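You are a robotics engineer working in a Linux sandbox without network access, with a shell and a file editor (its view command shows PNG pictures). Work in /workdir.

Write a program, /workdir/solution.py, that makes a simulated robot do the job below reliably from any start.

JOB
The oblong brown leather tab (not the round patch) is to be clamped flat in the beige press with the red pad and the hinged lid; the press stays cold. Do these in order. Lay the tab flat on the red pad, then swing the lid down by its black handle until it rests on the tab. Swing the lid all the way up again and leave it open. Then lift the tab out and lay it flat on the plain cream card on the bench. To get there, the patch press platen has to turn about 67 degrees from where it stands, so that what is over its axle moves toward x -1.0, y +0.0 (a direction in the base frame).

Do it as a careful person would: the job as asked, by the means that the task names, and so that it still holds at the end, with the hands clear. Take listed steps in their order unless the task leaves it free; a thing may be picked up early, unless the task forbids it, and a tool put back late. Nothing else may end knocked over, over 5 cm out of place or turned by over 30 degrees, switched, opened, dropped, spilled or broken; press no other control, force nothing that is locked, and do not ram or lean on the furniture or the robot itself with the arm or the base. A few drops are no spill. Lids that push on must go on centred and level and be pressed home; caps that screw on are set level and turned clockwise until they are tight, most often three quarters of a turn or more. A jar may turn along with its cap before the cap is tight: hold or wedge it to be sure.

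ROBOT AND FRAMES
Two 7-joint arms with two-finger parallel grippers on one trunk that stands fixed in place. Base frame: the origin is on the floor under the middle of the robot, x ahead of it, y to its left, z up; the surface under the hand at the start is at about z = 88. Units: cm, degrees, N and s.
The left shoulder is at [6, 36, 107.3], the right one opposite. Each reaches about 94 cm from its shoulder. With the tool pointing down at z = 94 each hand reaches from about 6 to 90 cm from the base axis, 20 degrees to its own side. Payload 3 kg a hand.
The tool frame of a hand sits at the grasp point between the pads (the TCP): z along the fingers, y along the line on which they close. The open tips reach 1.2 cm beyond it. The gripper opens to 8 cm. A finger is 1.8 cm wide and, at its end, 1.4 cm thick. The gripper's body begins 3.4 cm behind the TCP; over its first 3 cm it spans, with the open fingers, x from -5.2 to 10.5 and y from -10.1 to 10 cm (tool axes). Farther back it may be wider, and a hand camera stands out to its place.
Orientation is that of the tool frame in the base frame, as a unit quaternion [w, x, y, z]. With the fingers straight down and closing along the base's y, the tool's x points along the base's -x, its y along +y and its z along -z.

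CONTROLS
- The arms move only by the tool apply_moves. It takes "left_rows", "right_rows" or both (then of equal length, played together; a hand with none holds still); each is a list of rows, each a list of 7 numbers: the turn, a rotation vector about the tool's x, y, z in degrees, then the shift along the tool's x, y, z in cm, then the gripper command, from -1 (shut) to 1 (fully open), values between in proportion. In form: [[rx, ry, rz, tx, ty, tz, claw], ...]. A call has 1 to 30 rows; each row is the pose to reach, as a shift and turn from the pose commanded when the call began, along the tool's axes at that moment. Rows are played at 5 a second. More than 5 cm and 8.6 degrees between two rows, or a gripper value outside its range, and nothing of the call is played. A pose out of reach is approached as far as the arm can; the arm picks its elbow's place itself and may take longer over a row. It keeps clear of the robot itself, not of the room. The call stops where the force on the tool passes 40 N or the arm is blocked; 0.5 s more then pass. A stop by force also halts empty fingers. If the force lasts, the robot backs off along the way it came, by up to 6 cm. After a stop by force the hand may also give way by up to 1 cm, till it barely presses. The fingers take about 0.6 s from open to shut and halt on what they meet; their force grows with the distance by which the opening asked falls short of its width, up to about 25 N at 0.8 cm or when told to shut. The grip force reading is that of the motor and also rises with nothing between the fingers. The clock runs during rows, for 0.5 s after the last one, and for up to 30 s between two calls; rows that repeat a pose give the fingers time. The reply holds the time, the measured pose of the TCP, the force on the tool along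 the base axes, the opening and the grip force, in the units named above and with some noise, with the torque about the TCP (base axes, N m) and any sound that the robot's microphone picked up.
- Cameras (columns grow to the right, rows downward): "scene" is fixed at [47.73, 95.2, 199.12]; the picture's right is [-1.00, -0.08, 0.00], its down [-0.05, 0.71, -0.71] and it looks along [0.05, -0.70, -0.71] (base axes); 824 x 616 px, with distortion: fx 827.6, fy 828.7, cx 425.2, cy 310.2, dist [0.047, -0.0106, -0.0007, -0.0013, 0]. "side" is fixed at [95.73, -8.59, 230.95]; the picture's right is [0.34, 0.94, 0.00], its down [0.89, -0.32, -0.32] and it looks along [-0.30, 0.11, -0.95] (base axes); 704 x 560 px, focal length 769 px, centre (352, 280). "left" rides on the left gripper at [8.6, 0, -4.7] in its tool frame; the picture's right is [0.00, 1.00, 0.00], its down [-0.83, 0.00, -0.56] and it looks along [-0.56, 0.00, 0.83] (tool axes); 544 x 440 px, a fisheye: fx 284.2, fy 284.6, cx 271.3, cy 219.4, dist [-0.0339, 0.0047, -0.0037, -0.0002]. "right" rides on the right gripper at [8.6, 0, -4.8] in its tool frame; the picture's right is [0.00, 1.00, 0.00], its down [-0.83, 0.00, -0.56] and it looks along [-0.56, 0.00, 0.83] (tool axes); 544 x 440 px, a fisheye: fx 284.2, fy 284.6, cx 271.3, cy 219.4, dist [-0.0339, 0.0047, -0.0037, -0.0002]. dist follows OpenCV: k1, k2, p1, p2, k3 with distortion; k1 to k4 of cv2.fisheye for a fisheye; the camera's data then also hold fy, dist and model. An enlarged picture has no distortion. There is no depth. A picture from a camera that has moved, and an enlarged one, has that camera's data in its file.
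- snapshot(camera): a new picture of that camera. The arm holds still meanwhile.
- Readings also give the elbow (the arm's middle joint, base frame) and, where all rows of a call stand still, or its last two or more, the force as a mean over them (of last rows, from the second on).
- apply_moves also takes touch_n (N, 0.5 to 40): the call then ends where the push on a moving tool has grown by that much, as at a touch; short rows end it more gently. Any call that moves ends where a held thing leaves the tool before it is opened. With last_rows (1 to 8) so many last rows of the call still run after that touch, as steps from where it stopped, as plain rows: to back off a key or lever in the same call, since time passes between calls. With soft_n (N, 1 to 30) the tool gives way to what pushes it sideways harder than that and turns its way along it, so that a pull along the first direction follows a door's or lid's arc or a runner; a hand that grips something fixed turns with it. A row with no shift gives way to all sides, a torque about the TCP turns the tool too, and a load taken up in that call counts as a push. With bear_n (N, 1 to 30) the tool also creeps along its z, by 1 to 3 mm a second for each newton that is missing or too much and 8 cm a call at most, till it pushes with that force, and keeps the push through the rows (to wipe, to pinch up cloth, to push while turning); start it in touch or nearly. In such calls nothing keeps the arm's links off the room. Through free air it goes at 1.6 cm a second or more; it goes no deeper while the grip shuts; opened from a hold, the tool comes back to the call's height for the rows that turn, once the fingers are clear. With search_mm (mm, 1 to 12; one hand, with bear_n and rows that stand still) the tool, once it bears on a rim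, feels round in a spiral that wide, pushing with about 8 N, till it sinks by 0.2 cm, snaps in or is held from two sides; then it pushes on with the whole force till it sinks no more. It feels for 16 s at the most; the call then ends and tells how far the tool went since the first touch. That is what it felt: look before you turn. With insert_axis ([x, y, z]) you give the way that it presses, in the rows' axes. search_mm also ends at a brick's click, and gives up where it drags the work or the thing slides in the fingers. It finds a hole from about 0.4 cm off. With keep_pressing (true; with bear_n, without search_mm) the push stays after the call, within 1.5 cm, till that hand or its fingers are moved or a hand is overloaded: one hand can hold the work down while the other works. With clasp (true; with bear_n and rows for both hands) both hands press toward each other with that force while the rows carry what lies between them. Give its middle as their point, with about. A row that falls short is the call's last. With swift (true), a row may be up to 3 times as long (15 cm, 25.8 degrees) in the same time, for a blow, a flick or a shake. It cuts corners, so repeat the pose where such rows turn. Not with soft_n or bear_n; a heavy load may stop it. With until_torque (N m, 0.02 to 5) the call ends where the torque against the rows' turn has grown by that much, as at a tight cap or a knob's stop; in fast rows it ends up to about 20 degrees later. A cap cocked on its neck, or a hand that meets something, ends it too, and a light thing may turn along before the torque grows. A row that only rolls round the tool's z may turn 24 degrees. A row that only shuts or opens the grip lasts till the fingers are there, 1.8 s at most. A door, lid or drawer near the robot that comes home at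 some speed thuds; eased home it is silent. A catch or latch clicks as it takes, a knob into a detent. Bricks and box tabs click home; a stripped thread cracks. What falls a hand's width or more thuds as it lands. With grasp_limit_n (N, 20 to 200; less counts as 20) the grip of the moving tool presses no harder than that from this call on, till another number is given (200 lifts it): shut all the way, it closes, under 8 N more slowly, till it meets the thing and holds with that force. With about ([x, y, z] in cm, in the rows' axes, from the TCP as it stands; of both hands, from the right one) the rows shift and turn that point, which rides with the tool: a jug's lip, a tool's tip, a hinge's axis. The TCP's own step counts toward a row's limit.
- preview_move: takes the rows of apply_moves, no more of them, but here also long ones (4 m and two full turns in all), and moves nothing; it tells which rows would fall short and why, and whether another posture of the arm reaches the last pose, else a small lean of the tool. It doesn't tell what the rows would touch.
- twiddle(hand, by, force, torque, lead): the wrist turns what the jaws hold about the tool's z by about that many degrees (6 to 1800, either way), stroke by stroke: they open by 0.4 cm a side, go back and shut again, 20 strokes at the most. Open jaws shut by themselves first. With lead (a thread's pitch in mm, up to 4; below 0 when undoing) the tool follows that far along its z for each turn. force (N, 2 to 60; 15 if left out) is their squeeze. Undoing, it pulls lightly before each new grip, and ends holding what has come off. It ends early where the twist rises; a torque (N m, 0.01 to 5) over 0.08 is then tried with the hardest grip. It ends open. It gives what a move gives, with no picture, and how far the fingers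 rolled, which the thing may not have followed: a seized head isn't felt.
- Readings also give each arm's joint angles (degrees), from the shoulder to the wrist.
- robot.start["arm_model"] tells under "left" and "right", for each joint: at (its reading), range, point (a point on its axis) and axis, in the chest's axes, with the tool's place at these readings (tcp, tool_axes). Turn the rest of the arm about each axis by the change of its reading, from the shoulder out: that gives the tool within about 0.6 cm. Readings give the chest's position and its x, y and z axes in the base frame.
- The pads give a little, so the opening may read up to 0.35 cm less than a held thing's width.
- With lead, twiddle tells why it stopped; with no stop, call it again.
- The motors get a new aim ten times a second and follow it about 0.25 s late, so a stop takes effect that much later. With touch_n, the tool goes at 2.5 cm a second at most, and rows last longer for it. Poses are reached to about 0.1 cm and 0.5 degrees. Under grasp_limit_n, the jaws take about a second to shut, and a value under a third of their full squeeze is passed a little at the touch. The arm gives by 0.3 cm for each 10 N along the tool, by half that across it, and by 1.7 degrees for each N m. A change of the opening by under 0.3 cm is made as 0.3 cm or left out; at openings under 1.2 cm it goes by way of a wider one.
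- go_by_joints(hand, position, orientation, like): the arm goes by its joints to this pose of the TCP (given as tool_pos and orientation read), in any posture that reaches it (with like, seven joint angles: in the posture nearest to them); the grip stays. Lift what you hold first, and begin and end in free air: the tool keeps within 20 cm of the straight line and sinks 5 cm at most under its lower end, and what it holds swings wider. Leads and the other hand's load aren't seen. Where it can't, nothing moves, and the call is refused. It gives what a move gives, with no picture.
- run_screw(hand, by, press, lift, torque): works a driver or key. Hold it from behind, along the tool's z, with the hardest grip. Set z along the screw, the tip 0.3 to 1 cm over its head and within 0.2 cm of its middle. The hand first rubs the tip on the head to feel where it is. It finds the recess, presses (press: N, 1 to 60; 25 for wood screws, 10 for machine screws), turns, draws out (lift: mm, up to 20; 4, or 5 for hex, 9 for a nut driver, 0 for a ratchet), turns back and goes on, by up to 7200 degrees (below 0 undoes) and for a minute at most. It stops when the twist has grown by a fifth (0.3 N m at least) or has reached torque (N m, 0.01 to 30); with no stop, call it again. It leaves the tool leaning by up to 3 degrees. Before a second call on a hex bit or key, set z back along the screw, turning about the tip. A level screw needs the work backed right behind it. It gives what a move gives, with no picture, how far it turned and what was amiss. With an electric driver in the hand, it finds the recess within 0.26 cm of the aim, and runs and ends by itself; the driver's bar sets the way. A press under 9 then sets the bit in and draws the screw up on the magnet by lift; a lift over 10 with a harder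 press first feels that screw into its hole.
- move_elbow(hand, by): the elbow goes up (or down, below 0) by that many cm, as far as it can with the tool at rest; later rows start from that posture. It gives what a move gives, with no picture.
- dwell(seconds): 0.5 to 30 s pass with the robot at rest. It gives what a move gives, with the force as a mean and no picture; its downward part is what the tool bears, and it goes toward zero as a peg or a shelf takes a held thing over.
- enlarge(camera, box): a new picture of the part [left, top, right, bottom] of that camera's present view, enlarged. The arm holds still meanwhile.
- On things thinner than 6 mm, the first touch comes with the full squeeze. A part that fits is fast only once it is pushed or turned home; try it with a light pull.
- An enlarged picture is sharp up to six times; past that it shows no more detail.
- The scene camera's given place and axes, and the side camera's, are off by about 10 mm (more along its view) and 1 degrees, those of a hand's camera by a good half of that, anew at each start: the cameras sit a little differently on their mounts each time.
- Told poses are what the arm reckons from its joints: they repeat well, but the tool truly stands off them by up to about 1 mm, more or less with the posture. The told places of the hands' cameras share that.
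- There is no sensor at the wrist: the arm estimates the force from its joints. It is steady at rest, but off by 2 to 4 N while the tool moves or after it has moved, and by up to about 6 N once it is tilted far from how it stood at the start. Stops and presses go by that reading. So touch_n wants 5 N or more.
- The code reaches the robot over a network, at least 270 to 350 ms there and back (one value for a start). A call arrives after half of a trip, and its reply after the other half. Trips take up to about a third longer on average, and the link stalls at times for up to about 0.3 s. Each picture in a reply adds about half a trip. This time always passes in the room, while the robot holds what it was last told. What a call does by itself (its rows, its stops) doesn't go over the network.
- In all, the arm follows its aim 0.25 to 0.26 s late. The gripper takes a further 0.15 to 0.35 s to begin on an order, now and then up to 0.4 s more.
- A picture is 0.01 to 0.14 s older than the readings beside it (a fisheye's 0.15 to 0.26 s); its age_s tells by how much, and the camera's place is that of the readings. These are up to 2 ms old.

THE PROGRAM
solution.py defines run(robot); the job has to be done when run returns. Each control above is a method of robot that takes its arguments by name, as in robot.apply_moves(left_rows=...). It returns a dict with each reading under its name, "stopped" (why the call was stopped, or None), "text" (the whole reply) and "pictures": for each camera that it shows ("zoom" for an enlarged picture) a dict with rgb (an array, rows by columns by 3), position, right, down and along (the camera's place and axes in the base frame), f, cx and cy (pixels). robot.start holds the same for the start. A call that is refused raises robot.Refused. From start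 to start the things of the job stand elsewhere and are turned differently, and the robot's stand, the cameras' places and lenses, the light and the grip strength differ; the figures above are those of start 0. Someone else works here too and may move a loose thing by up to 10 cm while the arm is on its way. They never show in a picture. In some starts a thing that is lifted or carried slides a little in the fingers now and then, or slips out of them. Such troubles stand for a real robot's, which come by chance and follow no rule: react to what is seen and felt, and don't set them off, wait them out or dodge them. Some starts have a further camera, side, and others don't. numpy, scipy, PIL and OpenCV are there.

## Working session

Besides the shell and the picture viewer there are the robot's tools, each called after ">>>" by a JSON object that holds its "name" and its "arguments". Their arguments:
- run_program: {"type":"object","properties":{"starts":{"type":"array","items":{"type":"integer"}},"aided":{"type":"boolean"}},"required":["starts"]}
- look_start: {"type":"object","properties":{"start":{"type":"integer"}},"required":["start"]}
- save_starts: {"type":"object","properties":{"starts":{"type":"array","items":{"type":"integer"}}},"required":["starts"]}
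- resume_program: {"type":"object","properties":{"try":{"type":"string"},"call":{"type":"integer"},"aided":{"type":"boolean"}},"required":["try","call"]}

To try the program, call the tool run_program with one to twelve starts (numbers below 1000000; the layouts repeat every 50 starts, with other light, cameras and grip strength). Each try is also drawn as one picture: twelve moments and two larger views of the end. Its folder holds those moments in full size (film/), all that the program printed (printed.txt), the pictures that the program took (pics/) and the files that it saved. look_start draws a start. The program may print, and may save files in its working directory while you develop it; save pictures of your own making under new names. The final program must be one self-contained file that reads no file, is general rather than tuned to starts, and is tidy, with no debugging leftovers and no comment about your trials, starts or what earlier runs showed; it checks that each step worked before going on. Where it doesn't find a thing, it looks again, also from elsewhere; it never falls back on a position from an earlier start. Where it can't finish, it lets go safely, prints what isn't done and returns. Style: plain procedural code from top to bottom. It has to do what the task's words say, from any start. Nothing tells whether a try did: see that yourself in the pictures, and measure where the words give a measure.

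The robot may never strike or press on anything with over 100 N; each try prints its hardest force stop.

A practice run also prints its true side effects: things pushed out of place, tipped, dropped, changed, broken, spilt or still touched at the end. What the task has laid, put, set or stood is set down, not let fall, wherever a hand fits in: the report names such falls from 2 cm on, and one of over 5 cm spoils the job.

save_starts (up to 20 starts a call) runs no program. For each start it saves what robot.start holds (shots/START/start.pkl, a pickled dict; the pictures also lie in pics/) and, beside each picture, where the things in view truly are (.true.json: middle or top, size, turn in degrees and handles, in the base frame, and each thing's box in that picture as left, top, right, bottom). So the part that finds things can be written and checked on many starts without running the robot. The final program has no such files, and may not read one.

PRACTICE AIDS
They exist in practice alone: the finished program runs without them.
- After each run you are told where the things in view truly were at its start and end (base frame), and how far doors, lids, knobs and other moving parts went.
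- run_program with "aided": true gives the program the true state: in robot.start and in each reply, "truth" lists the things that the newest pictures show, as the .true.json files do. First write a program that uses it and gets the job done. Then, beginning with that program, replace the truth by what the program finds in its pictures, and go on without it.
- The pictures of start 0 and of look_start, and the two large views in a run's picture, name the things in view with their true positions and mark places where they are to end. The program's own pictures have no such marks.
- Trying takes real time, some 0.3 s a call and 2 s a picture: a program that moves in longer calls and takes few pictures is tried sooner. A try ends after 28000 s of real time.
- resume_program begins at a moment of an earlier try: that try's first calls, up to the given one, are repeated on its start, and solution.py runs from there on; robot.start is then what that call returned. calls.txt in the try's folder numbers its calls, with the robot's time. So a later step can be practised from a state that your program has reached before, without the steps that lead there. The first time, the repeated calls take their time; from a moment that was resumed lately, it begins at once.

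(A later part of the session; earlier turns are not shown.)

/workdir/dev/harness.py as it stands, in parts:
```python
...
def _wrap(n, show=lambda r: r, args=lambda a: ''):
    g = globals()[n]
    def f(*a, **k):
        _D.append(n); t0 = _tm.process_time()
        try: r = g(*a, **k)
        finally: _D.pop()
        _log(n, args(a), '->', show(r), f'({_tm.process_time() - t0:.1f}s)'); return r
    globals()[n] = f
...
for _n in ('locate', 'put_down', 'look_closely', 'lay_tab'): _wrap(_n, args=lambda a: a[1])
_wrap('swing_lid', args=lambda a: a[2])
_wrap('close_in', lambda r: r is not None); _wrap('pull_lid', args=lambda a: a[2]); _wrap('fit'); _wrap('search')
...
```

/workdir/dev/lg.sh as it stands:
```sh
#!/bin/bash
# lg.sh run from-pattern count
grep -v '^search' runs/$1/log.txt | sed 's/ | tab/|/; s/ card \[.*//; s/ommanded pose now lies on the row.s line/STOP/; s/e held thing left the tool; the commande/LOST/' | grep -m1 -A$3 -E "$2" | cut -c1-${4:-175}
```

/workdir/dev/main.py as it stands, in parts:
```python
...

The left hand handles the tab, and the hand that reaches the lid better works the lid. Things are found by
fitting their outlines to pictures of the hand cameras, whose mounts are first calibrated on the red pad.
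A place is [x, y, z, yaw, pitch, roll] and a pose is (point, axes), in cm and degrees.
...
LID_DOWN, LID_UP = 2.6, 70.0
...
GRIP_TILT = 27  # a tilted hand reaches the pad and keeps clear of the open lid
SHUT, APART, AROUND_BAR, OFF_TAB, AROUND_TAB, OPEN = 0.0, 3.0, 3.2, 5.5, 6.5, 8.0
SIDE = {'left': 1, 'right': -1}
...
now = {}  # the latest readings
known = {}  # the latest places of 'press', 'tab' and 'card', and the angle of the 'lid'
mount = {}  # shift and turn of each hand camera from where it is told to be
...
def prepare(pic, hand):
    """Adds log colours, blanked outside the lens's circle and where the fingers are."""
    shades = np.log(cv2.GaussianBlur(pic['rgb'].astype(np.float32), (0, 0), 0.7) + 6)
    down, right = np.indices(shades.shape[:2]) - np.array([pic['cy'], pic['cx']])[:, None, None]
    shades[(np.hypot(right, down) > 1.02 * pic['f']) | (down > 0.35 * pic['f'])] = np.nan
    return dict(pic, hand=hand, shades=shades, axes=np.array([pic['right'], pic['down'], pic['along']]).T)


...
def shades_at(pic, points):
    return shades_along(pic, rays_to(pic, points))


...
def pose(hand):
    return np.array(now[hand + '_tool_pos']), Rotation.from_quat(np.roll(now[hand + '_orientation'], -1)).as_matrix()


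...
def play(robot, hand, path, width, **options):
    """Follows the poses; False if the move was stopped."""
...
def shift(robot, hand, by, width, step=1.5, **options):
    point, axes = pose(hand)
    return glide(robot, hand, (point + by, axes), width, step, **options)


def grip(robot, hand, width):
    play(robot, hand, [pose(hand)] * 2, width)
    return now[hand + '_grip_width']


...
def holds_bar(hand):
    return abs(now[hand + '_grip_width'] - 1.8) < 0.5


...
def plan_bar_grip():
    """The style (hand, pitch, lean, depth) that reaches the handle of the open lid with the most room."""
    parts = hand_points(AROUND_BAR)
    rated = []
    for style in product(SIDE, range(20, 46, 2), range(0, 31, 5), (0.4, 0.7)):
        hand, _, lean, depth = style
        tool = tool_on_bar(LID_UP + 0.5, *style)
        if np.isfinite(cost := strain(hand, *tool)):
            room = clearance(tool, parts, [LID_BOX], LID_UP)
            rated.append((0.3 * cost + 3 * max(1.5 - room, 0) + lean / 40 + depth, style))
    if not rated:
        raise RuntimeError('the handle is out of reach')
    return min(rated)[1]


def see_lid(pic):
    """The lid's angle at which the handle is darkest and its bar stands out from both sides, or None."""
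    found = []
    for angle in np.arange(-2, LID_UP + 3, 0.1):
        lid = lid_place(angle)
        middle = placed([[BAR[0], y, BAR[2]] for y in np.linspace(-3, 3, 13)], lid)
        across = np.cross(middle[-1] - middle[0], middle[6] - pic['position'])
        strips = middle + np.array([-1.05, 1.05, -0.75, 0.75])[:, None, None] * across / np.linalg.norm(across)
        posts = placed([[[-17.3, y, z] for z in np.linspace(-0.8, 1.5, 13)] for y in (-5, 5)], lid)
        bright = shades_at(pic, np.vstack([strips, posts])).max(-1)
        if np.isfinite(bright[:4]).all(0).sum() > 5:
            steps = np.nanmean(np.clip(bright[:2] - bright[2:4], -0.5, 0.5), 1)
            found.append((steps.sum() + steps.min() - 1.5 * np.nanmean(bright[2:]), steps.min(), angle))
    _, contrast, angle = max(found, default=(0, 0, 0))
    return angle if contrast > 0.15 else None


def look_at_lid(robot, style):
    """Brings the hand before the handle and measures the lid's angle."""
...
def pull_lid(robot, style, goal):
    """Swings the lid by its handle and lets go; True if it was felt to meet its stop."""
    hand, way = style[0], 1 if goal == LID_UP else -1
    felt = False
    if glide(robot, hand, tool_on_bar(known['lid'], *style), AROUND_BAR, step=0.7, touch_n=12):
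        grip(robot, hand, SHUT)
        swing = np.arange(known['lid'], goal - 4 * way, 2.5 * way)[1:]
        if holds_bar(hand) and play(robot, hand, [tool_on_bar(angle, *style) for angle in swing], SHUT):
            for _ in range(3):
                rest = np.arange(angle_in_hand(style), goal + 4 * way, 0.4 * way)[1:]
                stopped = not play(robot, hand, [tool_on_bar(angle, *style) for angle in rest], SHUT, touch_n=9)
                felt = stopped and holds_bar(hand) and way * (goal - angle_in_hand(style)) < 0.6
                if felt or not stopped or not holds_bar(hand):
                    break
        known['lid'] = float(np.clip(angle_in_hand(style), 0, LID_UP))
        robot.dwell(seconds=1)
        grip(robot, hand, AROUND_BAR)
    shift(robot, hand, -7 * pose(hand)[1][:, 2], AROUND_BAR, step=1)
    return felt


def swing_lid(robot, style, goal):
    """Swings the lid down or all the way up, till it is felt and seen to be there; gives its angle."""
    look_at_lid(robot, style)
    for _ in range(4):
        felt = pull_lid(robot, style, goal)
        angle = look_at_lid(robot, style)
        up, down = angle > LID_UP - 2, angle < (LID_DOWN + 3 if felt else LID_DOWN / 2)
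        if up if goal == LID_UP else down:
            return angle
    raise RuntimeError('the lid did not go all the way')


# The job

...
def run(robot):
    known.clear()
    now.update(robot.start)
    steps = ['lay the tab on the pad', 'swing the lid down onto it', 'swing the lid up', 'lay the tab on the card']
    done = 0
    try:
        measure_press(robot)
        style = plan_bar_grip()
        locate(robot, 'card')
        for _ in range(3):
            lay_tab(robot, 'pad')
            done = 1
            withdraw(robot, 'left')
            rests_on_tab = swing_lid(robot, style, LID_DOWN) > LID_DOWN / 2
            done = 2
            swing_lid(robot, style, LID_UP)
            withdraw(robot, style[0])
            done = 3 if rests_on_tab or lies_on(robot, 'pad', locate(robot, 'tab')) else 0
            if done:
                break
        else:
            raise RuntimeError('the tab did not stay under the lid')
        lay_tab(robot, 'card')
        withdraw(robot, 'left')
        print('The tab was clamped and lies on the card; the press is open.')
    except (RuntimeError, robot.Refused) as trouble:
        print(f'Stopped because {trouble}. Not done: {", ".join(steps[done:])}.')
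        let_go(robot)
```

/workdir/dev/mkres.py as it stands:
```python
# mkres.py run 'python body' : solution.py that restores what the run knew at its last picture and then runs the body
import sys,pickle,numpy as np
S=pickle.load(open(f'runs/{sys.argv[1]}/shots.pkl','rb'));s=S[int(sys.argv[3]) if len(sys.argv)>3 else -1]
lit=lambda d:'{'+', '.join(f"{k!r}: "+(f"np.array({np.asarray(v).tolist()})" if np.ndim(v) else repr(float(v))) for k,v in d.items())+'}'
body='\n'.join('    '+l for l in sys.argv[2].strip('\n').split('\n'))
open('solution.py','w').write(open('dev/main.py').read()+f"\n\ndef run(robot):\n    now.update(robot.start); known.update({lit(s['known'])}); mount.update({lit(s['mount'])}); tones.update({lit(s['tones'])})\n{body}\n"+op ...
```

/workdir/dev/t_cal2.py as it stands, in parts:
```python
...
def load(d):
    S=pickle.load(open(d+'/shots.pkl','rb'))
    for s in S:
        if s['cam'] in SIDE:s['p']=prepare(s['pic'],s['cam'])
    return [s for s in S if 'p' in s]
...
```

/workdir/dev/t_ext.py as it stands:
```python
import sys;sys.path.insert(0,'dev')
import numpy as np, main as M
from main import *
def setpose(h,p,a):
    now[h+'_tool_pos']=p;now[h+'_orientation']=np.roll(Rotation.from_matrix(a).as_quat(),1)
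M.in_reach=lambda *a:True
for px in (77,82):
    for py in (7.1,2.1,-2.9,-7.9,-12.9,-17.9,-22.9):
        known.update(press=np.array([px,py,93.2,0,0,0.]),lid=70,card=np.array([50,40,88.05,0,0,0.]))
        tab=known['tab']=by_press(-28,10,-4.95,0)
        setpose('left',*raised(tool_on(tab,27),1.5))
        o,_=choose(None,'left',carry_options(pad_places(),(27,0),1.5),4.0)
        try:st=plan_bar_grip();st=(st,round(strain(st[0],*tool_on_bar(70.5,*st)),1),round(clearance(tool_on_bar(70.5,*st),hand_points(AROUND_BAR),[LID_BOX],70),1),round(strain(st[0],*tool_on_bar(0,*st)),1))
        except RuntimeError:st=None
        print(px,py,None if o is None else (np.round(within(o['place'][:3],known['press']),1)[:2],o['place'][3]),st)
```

```bash
cd /workdir && python3 - <<'E'
s=open('dev/main.py').read()
def rep(a,b,n=1):
    global s
    assert s.count(a)==n,(a,s.count(a))
    s=s.replace(a,b)
rep("""        bright = shades_at(pic, np.vstack([strips, posts])).max(-1)
        if np.isfinite(bright[:4]).all(0).sum() > 5:
            steps = np.nanmean(np.clip(bright[:2] - bright[2:4], -0.5, 0.5), 1)
            found.append((steps.sum() + steps.min() - 1.5 * np.nanmean(bright[2:]), steps.min(), angle))
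    _, contrast, angle = max(found, default=(0, 0, 0))
    return angle if contrast > 0.15 else None
""","""        shades = shades_at(pic, np.vstack([strips, posts]))
        steps = np.minimum(np.linalg.norm(shades[:2] - shades[2:4], axis=-1), 0.75)
        if np.isfinite(steps).all(0).sum() > 5:
            steps = np.nanmean(steps, 1)
            found.append((steps.sum() + steps.min() - 0.9 * np.nanmean(shades[2:].max(-1)), steps.min(), angle))
    _, contrast, angle = max(found, default=(0, 0, 0))
    return angle if contrast > 0.3 else None
""")
a=s.index("def swing_lid(");b=s.index("# The job")
s=s[:a]+'''def lower_lid(robot, style):
    """Swings the lid down till it is felt to rest or seen to be shut; True if something props it up."""
    for _ in range(4):
        if look_at_lid(robot, style) < LID_DOWN / 2 or pull_lid(robot, style, LID_DOWN):
            return known['lid'] > LID_DOWN / 2
    raise RuntimeError('the lid did not go down')


def raise_lid(robot, style):
    """Swings the lid up till it is seen to stand all the way open."""
    for _ in range(4):
        pull_lid(robot, style, LID_UP)
        if look_at_lid(robot, style) > LID_UP - 2:
            return
    raise RuntimeError('the lid did not go all the way up')


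'''+s[b:]
rep("swing_lid(robot, style, LID_DOWN) > LID_DOWN / 2","lower_lid(robot, style)")
rep("swing_lid(robot, style, LID_UP)","raise_lid(robot, style)")
open('dev/main.py','w').write(s)
h=open('dev/harness.py').read()
h=h.replace("_wrap('swing_lid', args=lambda a: a[2])","_wrap('lower_lid', args=lambda a: round(known['lid'], 1)); _wrap('raise_lid')")
open('dev/harness.py','w').write(h)
E
cat > /tmp/t5.py <<'E'
import sys;sys.path.insert(0,'dev')
import pickle,numpy as np
from main import *
R={'left':[],'right':[]}
for s in pickle.load(open('/tmp/lids.pkl','rb')):
    known.update(s['known']);mount.update(s['mount']);a=see_lid(prepare(s['pic'],s['cam']));R[s['cam']].append(np.nan if a is None else a-s['true'])
print(np.round(R['left'],1),np.min(R['right']),np.max(R['right']))
E
python3 /tmp/t5.py; cat dev/main.py dev/harness.py > solution.py
```

```text
[-0.3 -0.2  0.2  5.6  1.2  1.1 -0.1  0.   1.1  2.4  3.2  2.7] -0.39999999999999636 0.6000000000000054
```

>>> {"name": "run_program", "arguments": {"starts": [1644,1658,1700], "aided": true}}

```text
start 1644: the program ran to its end; ended at 336 s after 201 calls; force stops 0; side effects: none; picture: runs/027_start1644/film.png
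truly, at the start (base frame, cm): leather tab middle [45.0, 31.5, 88.2], turned 21.0 degrees; patch press pad top [77.0, 2.1, 93.2], turned -90.0 degrees; patch press platen middle [81.9, 2.1, 107.8], turned to 69.6 degrees (shut 0.0, open 70.0); laundry card middle [56.8, 18.8, 88.0], turned -179.0 degrees
truly, at the end (base frame, cm): leather tab middle [56.7, 18.7, 88.3], turned -179.0 degrees; patch press pad top [77.0, 2.1, 93.2], turned -90.0 degrees; patch press platen middle [82.0, 2.1, 107.8], turned to 69.9 degrees (shut 0.0, open 70.0); laundry card middle [56.8, 18.8, 88.0], turned -179.0 degrees
truly, parts that move: patch press platen turns from 0 (shut) to 70 (open) degrees: 69.6 at the start, 2.5 to 70 on the way, 69.9 at the end; patch press heat dial turns from 0 (shut) to 180 (open) degrees: 0 at the start, 0 to 0 on the way, 0 at the end; kitchen scale tare button slides from 0 (shut) to 2 (open) mm: -0 at the start, -0 to -0 on the way, -0 at the end; eyelet press lever turns from 0 (shut) to 28 (open) degrees: -0 at the start, -0 to -0 on the way, -0 at the end; battery tester test button slides from 0 (shut) to 3 (open) mm: -0 at the start, -0 to -0 on the way, -0 at the end; yarn winder turning plate turns from 0 (shut) to 360 (open) degrees: -0 at the start, -0 to -0 on the way, -0 at the end
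The tab was clamped and lies on the card; the press is open.
t 335.6 picks 4 pulls 2 slides 0 lost 2 unseen 0

start 1658: the program ran to its end; ended at 327 s after 201 calls; force stops 0; side effects: none; picture: runs/027_start1658/film.png
truly, at the start (base frame, cm): leather tab middle [51.6, 6.5, 88.2], turned -142.0 degrees; patch press pad top [77.0, 2.2, 93.2], turned -90.0 degrees; patch press platen middle [81.9, 2.2, 107.8], turned to 69.6 degrees (shut 0.0, open 70.0); laundry card middle [55.6, 47.1, 88.0], turned 73.0 degrees
truly, at the end (base frame, cm): leather tab middle [55.6, 47.4, 88.3], turned -106.0 degrees; patch press pad top [77.0, 2.2, 93.2], turned -90.0 degrees; patch press platen middle [81.9, 2.2, 107.8], turned to 69.9 degrees (shut 0.0, open 70.0); laundry card middle [55.6, 47.1, 88.0], turned 73.0 degrees
truly, parts that move: patch press platen turns from 0 (shut) to 70 (open) degrees: 69.6 at the start, 2.5 to 70 on the way, 69.9 at the end; patch press heat dial turns from 0 (shut) to 180 (open) degrees: 0 at the start, 0 to 0 on the way, 0 at the end; kitchen scale tare button slides from 0 (shut) to 2 (open) mm: -0 at the start, -0 to -0 on the way, -0 at the end; eyelet press lever turns from 0 (shut) to 28 (open) degrees: -0 at the start, -0 to -0 on the way, -0 at the end; battery tester test button slides from 0 (shut) to 3 (open) mm: -0 at the start, -0 to -0 on the way, -0 at the end; label printer print button slides from 0 (shut) to 3 (open) mm: -0 at the start, -0 to -0 on the way, -0 at the end; yarn winder turning plate turns from 0 (shut) to 360 (open) degrees: -0 at the start, -0 to -0 on the way, -0 at the end
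The tab was clamped and lies on the card; the press is open.
t 327.0 picks 4 pulls 2 slides 0 lost 2 unseen 0

start 1700: the program ran to its end; ended at 251 s after 153 calls; force stops 0; side effects: none; picture: runs/027_start1700/film.png
truly, at the start (base frame, cm): leather tab middle [44.0, 1.7, 88.2], turned 35.0 degrees; patch press pad top [82.0, -2.9, 93.2], turned -90.0 degrees; patch press platen middle [86.9, -2.9, 107.8], turned to 69.6 degrees (shut 0.0, open 70.0); laundry card middle [45.2, 25.5, 88.0], turned 60.0 degrees
truly, at the end (base frame, cm): leather tab middle [45.2, 25.6, 88.3], turned 60.0 degrees; patch press pad top [82.0, -2.9, 93.2], turned -90.0 degrees; patch press platen middle [86.8, -2.9, 107.7], turned to 69.0 degrees (shut 0.0, open 70.0); laundry card middle [45.2, 25.5, 88.0], turned 60.0 degrees
truly, parts that move: patch press platen turns from 0 (shut) to 70 (open) degrees: 69.6 at the start, 2.5 to 69.9 on the way, 69 at the end; patch press heat dial turns from 0 (shut) to 180 (open) degrees: 0 at the start, 0 to 0 on the way, 0 at the end; kitchen scale tare button slides from 0 (shut) to 2 (open) mm: -0 at the start, -0 to -0 on the way, -0 at the end; eyelet press lever turns from 0 (shut) to 28 (open) degrees: -0 at the start, -0 to -0 on the way, -0 at the end; yarn winder turning plate turns from 0 (shut) to 360 (open) degrees: -0 at the start, -0 to -0 on the way, -0 at the end; label printer print button slides from 0 (shut) to 3 (open) mm: -0 at the start, -0 to -0 on the way, -0 at the end; yarn winder crank turns from 0 (shut) to 360 (open) degrees: -0 at the start, -0 to -0 on the way, -0 at the end; battery tester test button slides from 0 (shut) to 3 (open) mm: -0 at the start, -0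 to -0 on the way, -0 at the end
The tab was clamped and lies on the card; the press is open.
t 251.1 picks 2 pulls 2 slides 0 lost 0 unseen 0
```

```bash
cd /workdir && python3 dev/audit.py 027 | cut -c1-260; grep -h 'lower_lid\|see_lid\|plan_bar' runs/027_*/log.txt | cut -c1-50
```

```text
027_start1644 Fl12 Fr2 pick(27,0) LOST@66 pad- pick(27,0) LOST@90 pad- pick(27,0) pad+ F12@139 le0.63@139 pull+ F10@146 F12@147 pull+ pick(27,0) card+
027_start1658 Fl12 Fr2 pick(27,2.4) LOST@66 pad- pick(27,2.4) LOST@90 pad- pick(27,0) pad+ le0.67@139 pull+ F11@146 F12@147 pull+ pick(27,0) card+
027_start1700 Fl4 Fr12 pick(27,0) pad+ re0.71@91 pull+ pull+ pick(27,0) card+
plan_bar_grip  -> ('left', 24, 20, 0.7) (0.2s)
see_lid  -> 69.10000000000007 (0.2s)
lower_lid 2.4 -> True (0.4s)
see_lid  -> 69.40000000000006 (0.2s)
plan_bar_grip  -> ('left', 24, 20, 0.7) (0.2s)
see_lid  -> 69.30000000000007 (0.2s)
lower_lid 2.6 -> True (0.4s)
see_lid  -> 69.50000000000006 (0.2s)
plan_bar_grip  -> ('right', 42, 10, 0.7) (0.1s)
see_lid  -> 69.60000000000007 (0.2s)
lower_lid 2.4 -> True (0.5s)
see_lid  -> 69.10000000000007 (0.2s)
```

```bash
cd /workdir && bash dev/lg.sh 027_start1700 'lower_lid' 13 190
```

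```text
lower_lid 2.4 -> True (0.5s)
   #96 t155.0 r n10 T [74.93, -4.38, 101.94] e0.10 F [-1.3, 2.4, 0.3] w 3.18 q [-4, 33, 33, 95, -32, 32, -48] | [80.7, -3.0, 93.5] y160.0 t1 lid 2.9
   #97 t156.9 r n2  [74.99, -4.4, 101.99] e0.08 F [1.2, 2.6, 0.6] w 1.78 q [-4, 33, 33, 95, -32, 32, -48] | [80.7, -3.0, 93.5] y160.0 t1 lid 2.5
   #98 t162.4 r n23  [86.06, -4.36, 115.76] e0.39 F [-10.5, 1.0, -5.0] w 1.79 q [4, 44, 30, 60, -34, 42, -56] | [80.6, -3.0, 93.4] y160.0 t0 lid 58.8
   #99 t163.7 r n2  [87.91, -4.35, 116.43] e0.18 F [-10.2, 2.8, -5.2] w 1.79 q [7, 49, 29, 51, -35, 44, -58] | [80.6, -3.0, 93.4] y160.0 t0 lid 64.9
   #100 t167.7 r n22 T [89.48, -4.37, 116.8] e1.27 F [-3.6, 1.1, -3.7] w 1.79 q [10, 55, 28, 40, -34, 47, -62] STOP| [80.7, -3.0, 93.4] y160.0 t0 lid 69.9
   dwell [89.48, -4.37, 116.8] [-3.5, 1.3, -3.4] [0.2, 0.2, 1.3] tab [80.7, -3.0, 93.4] y160.0 t0 lid 69.9
   #102 t171.2 r n2  [89.55, -4.47, 117.03] e0.26 F [0.2, 0.6, 0.7] w 3.14 q [10, 55, 28, 39, -34, 48, -62] | [80.7, -3.0, 93.4] y160.0 t0 lid 69.3
   #103 t173.7 r n8  [84.98, -5.7, 122.0] e0.18 F [1.7, 0.3, -1.4] w 3.19 q [3, 39, 31, 61, -32, 43, -58] | [80.7, -3.0, 93.4] y160.0 t0 lid 69.1
pull_lid 70.0 -> True (0.2s)
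choose  -> (array([ 84.9,  -5.7, 122. ]), array([-264.,    7.,  -42.]), '', 1) (0.0s)
   #105 t175.2 r n1  [84.83, -5.68, 121.93] e0.08 F [0.4, 1.0, -1.3] w 3.19 q [3, 38, 30, 62, -33, 43, -58] | [80.7, -3.0, 93.4] y160.0 t0 lid 69.1
   #107 snap 17
see_lid  -> 69.10000000000007 (0.2s)
```

```bash
cd /workdir && python3 dev/mkres.py 027_start1700 '
grip(robot, "right", 2.4)
shift(robot, "right", -7 * pose("right")[1][:, 2], 2.4, step=1)
snap(robot, "right")
' 17
```

```text
(no output)
```

>>> {"name": "resume_program", "arguments": {"try": "027_start1700", "call": 101, "aided": true}}

```text
start 1700: the program ran to its end; ended at 176 s after 4 calls; force stops 0; side effects: none; picture: runs/028_start1700/film.png
truly, at the start (base frame, cm): leather tab middle [44.0, 1.7, 88.2], turned 35.0 degrees; patch press pad top [82.0, -2.9, 93.2], turned -90.0 degrees; patch press platen middle [86.9, -2.9, 107.8], turned to 69.6 degrees (shut 0.0, open 70.0); laundry card middle [45.2, 25.5, 88.0], turned 60.0 degrees
truly, at the end (base frame, cm): leather tab middle [80.7, -3.0, 93.4], turned 160.0 degrees; patch press pad top [82.0, -2.9, 93.2], turned -90.0 degrees; patch press platen middle [86.9, -2.9, 107.8], turned to 69.8 degrees (shut 0.0, open 70.0); laundry card middle [45.2, 25.5, 88.0], turned 60.0 degrees; patch press middle [82.0, -2.9, 92.5], turned -90.0 degrees; patch press heat dial middle [70.5, -8.9, 93.6], turned to 0.0 degrees (shut 0.0, open 180.0); eyelet press lever middle [95.5, 22.0, 100.5], turned to -0.0 degrees (shut 0.0, open 28.0); yarn core middle [104.2, -26.0, 96.5], turned -90.0 degrees; patch press cord middle [111.1, -4.3, 94.1]; kitchen scale middle [76.7, -27.0, 88.9], turned -90.0 degrees; patch press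 plug middle [123.8, 0.0, 108.0], turned -90.0 degrees; yarn winder turning plate middle [104.2, -26.0, 91.8], turned to -0.0 degrees (shut 0.0, open 360.0); yarn winder middle [103.7, -29.0, 95.1], turned -90.0 degrees; eyelet press middle [97.2, 22.0, 93.5], turned -90.0 degrees
truly, parts that move: patch press platen turns from 0 (shut) to 70 (open) degrees: 69.6 at the start, 2.5 to 69.9 on the way, 69.8 at the end; patch press heat dial turns from 0 (shut) to 180 (open) degrees: 0 at the start, 0 to 0 on the way, 0 at the end; kitchen scale tare button slides from 0 (shut) to 2 (open) mm: -0 at the start, -0 to -0 on the way, -0 at the end; eyelet press lever turns from 0 (shut) to 28 (open) degrees: -0 at the start, -0 to -0 on the way, -0 at the end; yarn winder turning plate turns from 0 (shut) to 360 (open) degrees: -0 at the start, -0 to -0 on the way, -0 at the end; label printer print button slides from 0 (shut) to 3 (open) mm: -0 at the start, -0 to -0 on the way, -0 at the end; yarn winder crank turns from 0 (shut) to 360 (open) degrees: -0 at the start, -0 to -0 on the way, -0 at the end
t 173.5 picks 0 pulls 0 slides 0 lost 0 unseen 0
```

```bash
cd /workdir && bash dev/lg.sh 028_start1700 '#1 ' 5 190
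```

```text
   #1 t171.2 r n2  [89.52, -4.42, 116.84] e0.06 F [-1.5, 0.9, -0.7] w 2.39 q [10, 55, 28, 39, -34, 48, -62] | [80.7, -3.0, 93.4] y160.0 t0 lid 69.8
   #2 t173.5 r n7  [84.92, -5.67, 121.92] e0.08 F [-1.3, -0.1, -0.1] w 2.39 q [2, 38, 31, 62, -32, 43, -58] | [80.7, -3.0, 93.4] y160.0 t0 lid 69.8
   #4 snap 0
```

```bash
cd /workdir && python3 - <<'E'
s=open('dev/main.py').read()
def rep(a,b,n=1):
    global s
    assert s.count(a)==n,(a,s.count(a))
    s=s.replace(a,b)
rep("SHUT, APART, AROUND_BAR, OFF_TAB, AROUND_TAB, OPEN = 0.0, 3.0, 3.2, 5.5, 6.5, 8.0","SHUT, OFF_BAR, APART, AROUND_BAR, OFF_TAB, AROUND_TAB, OPEN = 0.0, 2.4, 3.0, 3.2, 5.5, 6.5, 8.0  # of the jaws")
rep("- 1.8) < 0.5","- 1.8) < 0.4")
rep("""        grip(robot, hand, AROUND_BAR)
    shift(robot, hand, -7 * pose(hand)[1][:, 2], AROUND_BAR, step=1)
""","""        grip(robot, hand, OFF_BAR)
    shift(robot, hand, -7 * pose(hand)[1][:, 2], max(OFF_BAR, now[hand + '_grip_width']), step=1)
""")
rep("""            grip(robot, hand, AROUND_BAR)
            shift(robot, hand, -7 * pose(hand)[1][:, 2], AROUND_BAR)
""","""            grip(robot, hand, OFF_BAR)
            shift(robot, hand, -7 * pose(hand)[1][:, 2], OFF_BAR)
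""")
rep("""            rated.append((0.3 * cost + 3 * max(1.5 - room, 0) + lean / 40 + depth, style))""",
    """            rated.append((0.3 * cost + 3 * max(1.5 - room, 0) + lean / 40 + depth + 3 * (hand == 'left'), style))""")
rep("The left hand handles the tab, and the hand that reaches the lid better works the lid. Things are found by\nfitting their outlines to pictures of the hand cameras, whose mounts are first calibrated on the red pad.",
    "The left hand handles the tab, and the right hand the lid if it reaches it well. Things are found by fitting\ntheir outlines to pictures of the hand cameras, whose mounts are first calibrated on the red pad.")
rep("""    play(robot, hand, [pose(hand)] * 2, width)
    return now[hand + '_grip_width']
""","""    play(robot, hand, [pose(hand)] * 2, width)
""")
open('dev/main.py','w').write(s)
E
grep -n "= grip(\|if grip(\|(grip(" dev/main.py; awk 'length>120' dev/main.py; python3 dev/t_ext.py | sed 's/np.float64//g' | cut -c1-100 | grep -E "^(77|82) (7.1|2.1|-2.9)"
python3 - <<'E'
import ast,collections
t=ast.parse(open('/workdir/dev/main.py').read())
loads=collections.Counter(n.id for n in ast.walk(t) if isinstance(n,ast.Name) and isinstance(n.ctx,ast.Load))
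for n in t.body:
    names=[n.name] if isinstance(n,ast.FunctionDef) else [x.id for g in n.targets for x in ast.walk(g) if isinstance(x,ast.Name)] if isinstance(n,ast.Assign) else []
    for x in names:
        if not loads[x]:print('unused',x)
    if isinstance(n,ast.FunctionDef):
        L={x.id for x in ast.walk(n) if isinstance(x,ast.Name) and isinstance(x.ctx,ast.Load)}
        for x in {x.id for x in ast.walk(n) if isinstance(x,ast.Name) and isinstance(x.ctx,ast.Store)}|{a.arg for a in n.args.args}:
            if x not in L and x!='_':print('unused local',n.name,x)
E
cp dev/main.py solution.py; sed -n '/^def look_at_lid/,$p' solution.py
```

```text
77 7.1 (array([-1.5,  0. ]), (-20.0)) (('left', 22, 10, 0.7), (0.9), (1.4), (0.2))
77 2.1 (array([-1.5,  0. ]), (-20.0)) (('right', 30, 15, 0.7), (0.9), (0.8), (0.1))
77 -2.9 (array([-1.5,  0. ]), (-20.0)) (('right', 26, 10, 0.7), (0.9), (1.1), (0.1))
82 7.1 (array([-1.5,  0. ]), (-20.0)) (('left', 36, 10, 0.7), (1.0), (0.6), (0.2))
82 2.1 (array([-1.5,  0. ]), (-20.0)) (('left', 44, 10, 0.7), (0.8), (-0.3), (0.1))
82 -2.9 (array([-1.5,  0. ]), (-20.0)) (('right', 42, 10, 0.7), (0.9), (-0.0), (0.1))
unused run
def look_at_lid(robot, style):
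    """Brings the hand before the handle and measures the lid's angle."""
    hand = style[0]
    for distance in (7, 10, 14, 7):
        point, axes = tool_on_bar(known['lid'], *style)
        if go_to(robot, hand, [(0, (point - distance * axes[:, 2], axes))], AROUND_BAR):
            angle = see_lid(snap(robot, hand))
            if angle is not None:
                expected, known['lid'] = known['lid'], float(np.clip(angle, 0, LID_UP))
                if abs(angle - expected) < 5:
                    return angle
    raise RuntimeError('the handle was not found')


def angle_in_hand(style):
    """The lid's angle that goes with the hand's position."""
    point, _ = pose(style[0])
    return min(np.arange(-4, LID_UP + 5, 0.2), key=lambda angle: np.linalg.norm(tool_on_bar(angle, *style)[0] - point))


def pull_lid(robot, style, goal):
    """Swings the lid by its handle and lets go; True if it was felt to meet its stop."""
    hand, way = style[0], 1 if goal == LID_UP else -1
    felt = False
    if glide(robot, hand, tool_on_bar(known['lid'], *style), AROUND_BAR, step=0.7, touch_n=12):
        grip(robot, hand, SHUT)
        swing = np.arange(known['lid'], goal - 4 * way, 2.5 * way)[1:]
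        if holds_bar(hand) and play(robot, hand, [tool_on_bar(angle, *style) for angle in swing], SHUT):
            for _ in range(3):
                rest = np.arange(angle_in_hand(style), goal + 4 * way, 0.4 * way)[1:]
                stopped = not play(robot, hand, [tool_on_bar(angle, *style) for angle in rest], SHUT, touch_n=9)
                felt = stopped and holds_bar(hand) and way * (goal - angle_in_hand(style)) < 0.6
                if felt or not stopped or not holds_bar(hand):
                    break
        known['lid'] = float(np.clip(angle_in_hand(style), 0, LID_UP))
        robot.dwell(seconds=1)
        grip(robot, hand, OFF_BAR)
    shift(robot, hand, -7 * pose(hand)[1][:, 2], max(OFF_BAR, now[hand + '_grip_width']), step=1)
    return felt


def lower_lid(robot, style):
    """Swings the lid down till it is felt to rest or seen to be shut; True if something props it up."""
    for _ in range(4):
        if look_at_lid(robot, style) < LID_DOWN / 2 or pull_lid(robot, style, LID_DOWN):
            return known['lid'] > LID_DOWN / 2
    raise RuntimeError('the lid did not go down')


def raise_lid(robot, style):
    """Swings the lid up till it is seen to stand all the way open."""
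    for _ in range(4):
        pull_lid(robot, style, LID_UP)
        if look_at_lid(robot, style) > LID_UP - 2:
            return
    raise RuntimeError('the lid did not go all the way up')


# The job

def let_go(robot):
    """Sets down what is still held and takes the hands away."""
    if holds_tab():
        shift(robot, 'left', -25 * UP, SHUT, step=0.2, touch_n=7)
        grip(robot, 'left', OFF_TAB)
        shift(robot, 'left', 3 * UP, OFF_TAB)
    for hand in ('right', 'left'):
        if holds_bar(hand):
            grip(robot, hand, OFF_BAR)
            shift(robot, hand, -7 * pose(hand)[1][:, 2], OFF_BAR)
        if 'press' in known:
            withdraw(robot, hand)


def run(robot):
    known.clear()
    now.update(robot.start)
    steps = ['lay the tab on the pad', 'swing the lid down onto it', 'swing the lid up', 'lay the tab on the card']
    done = 0
    try:
        measure_press(robot)
        style = plan_bar_grip()
        locate(robot, 'card')
        for _ in range(3):
            lay_tab(robot, 'pad')
            done = 1
            withdraw(robot, 'left')
            rests_on_tab = lower_lid(robot, style)
            done = 2
            raise_lid(robot, style)
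            withdraw(robot, style[0])
            done = 3 if rests_on_tab or lies_on(robot, 'pad', locate(robot, 'tab')) else 0
            if done:
                break
        else:
            raise RuntimeError('the tab did not stay under the lid')
        lay_tab(robot, 'card')
        withdraw(robot, 'left')
        print('The tab was clamped and lies on the card; the press is open.')
    except (RuntimeError, robot.Refused) as trouble:
        print(f'Stopped because {trouble}. Not done: {", ".join(steps[done:])}.')
        let_go(robot)
```

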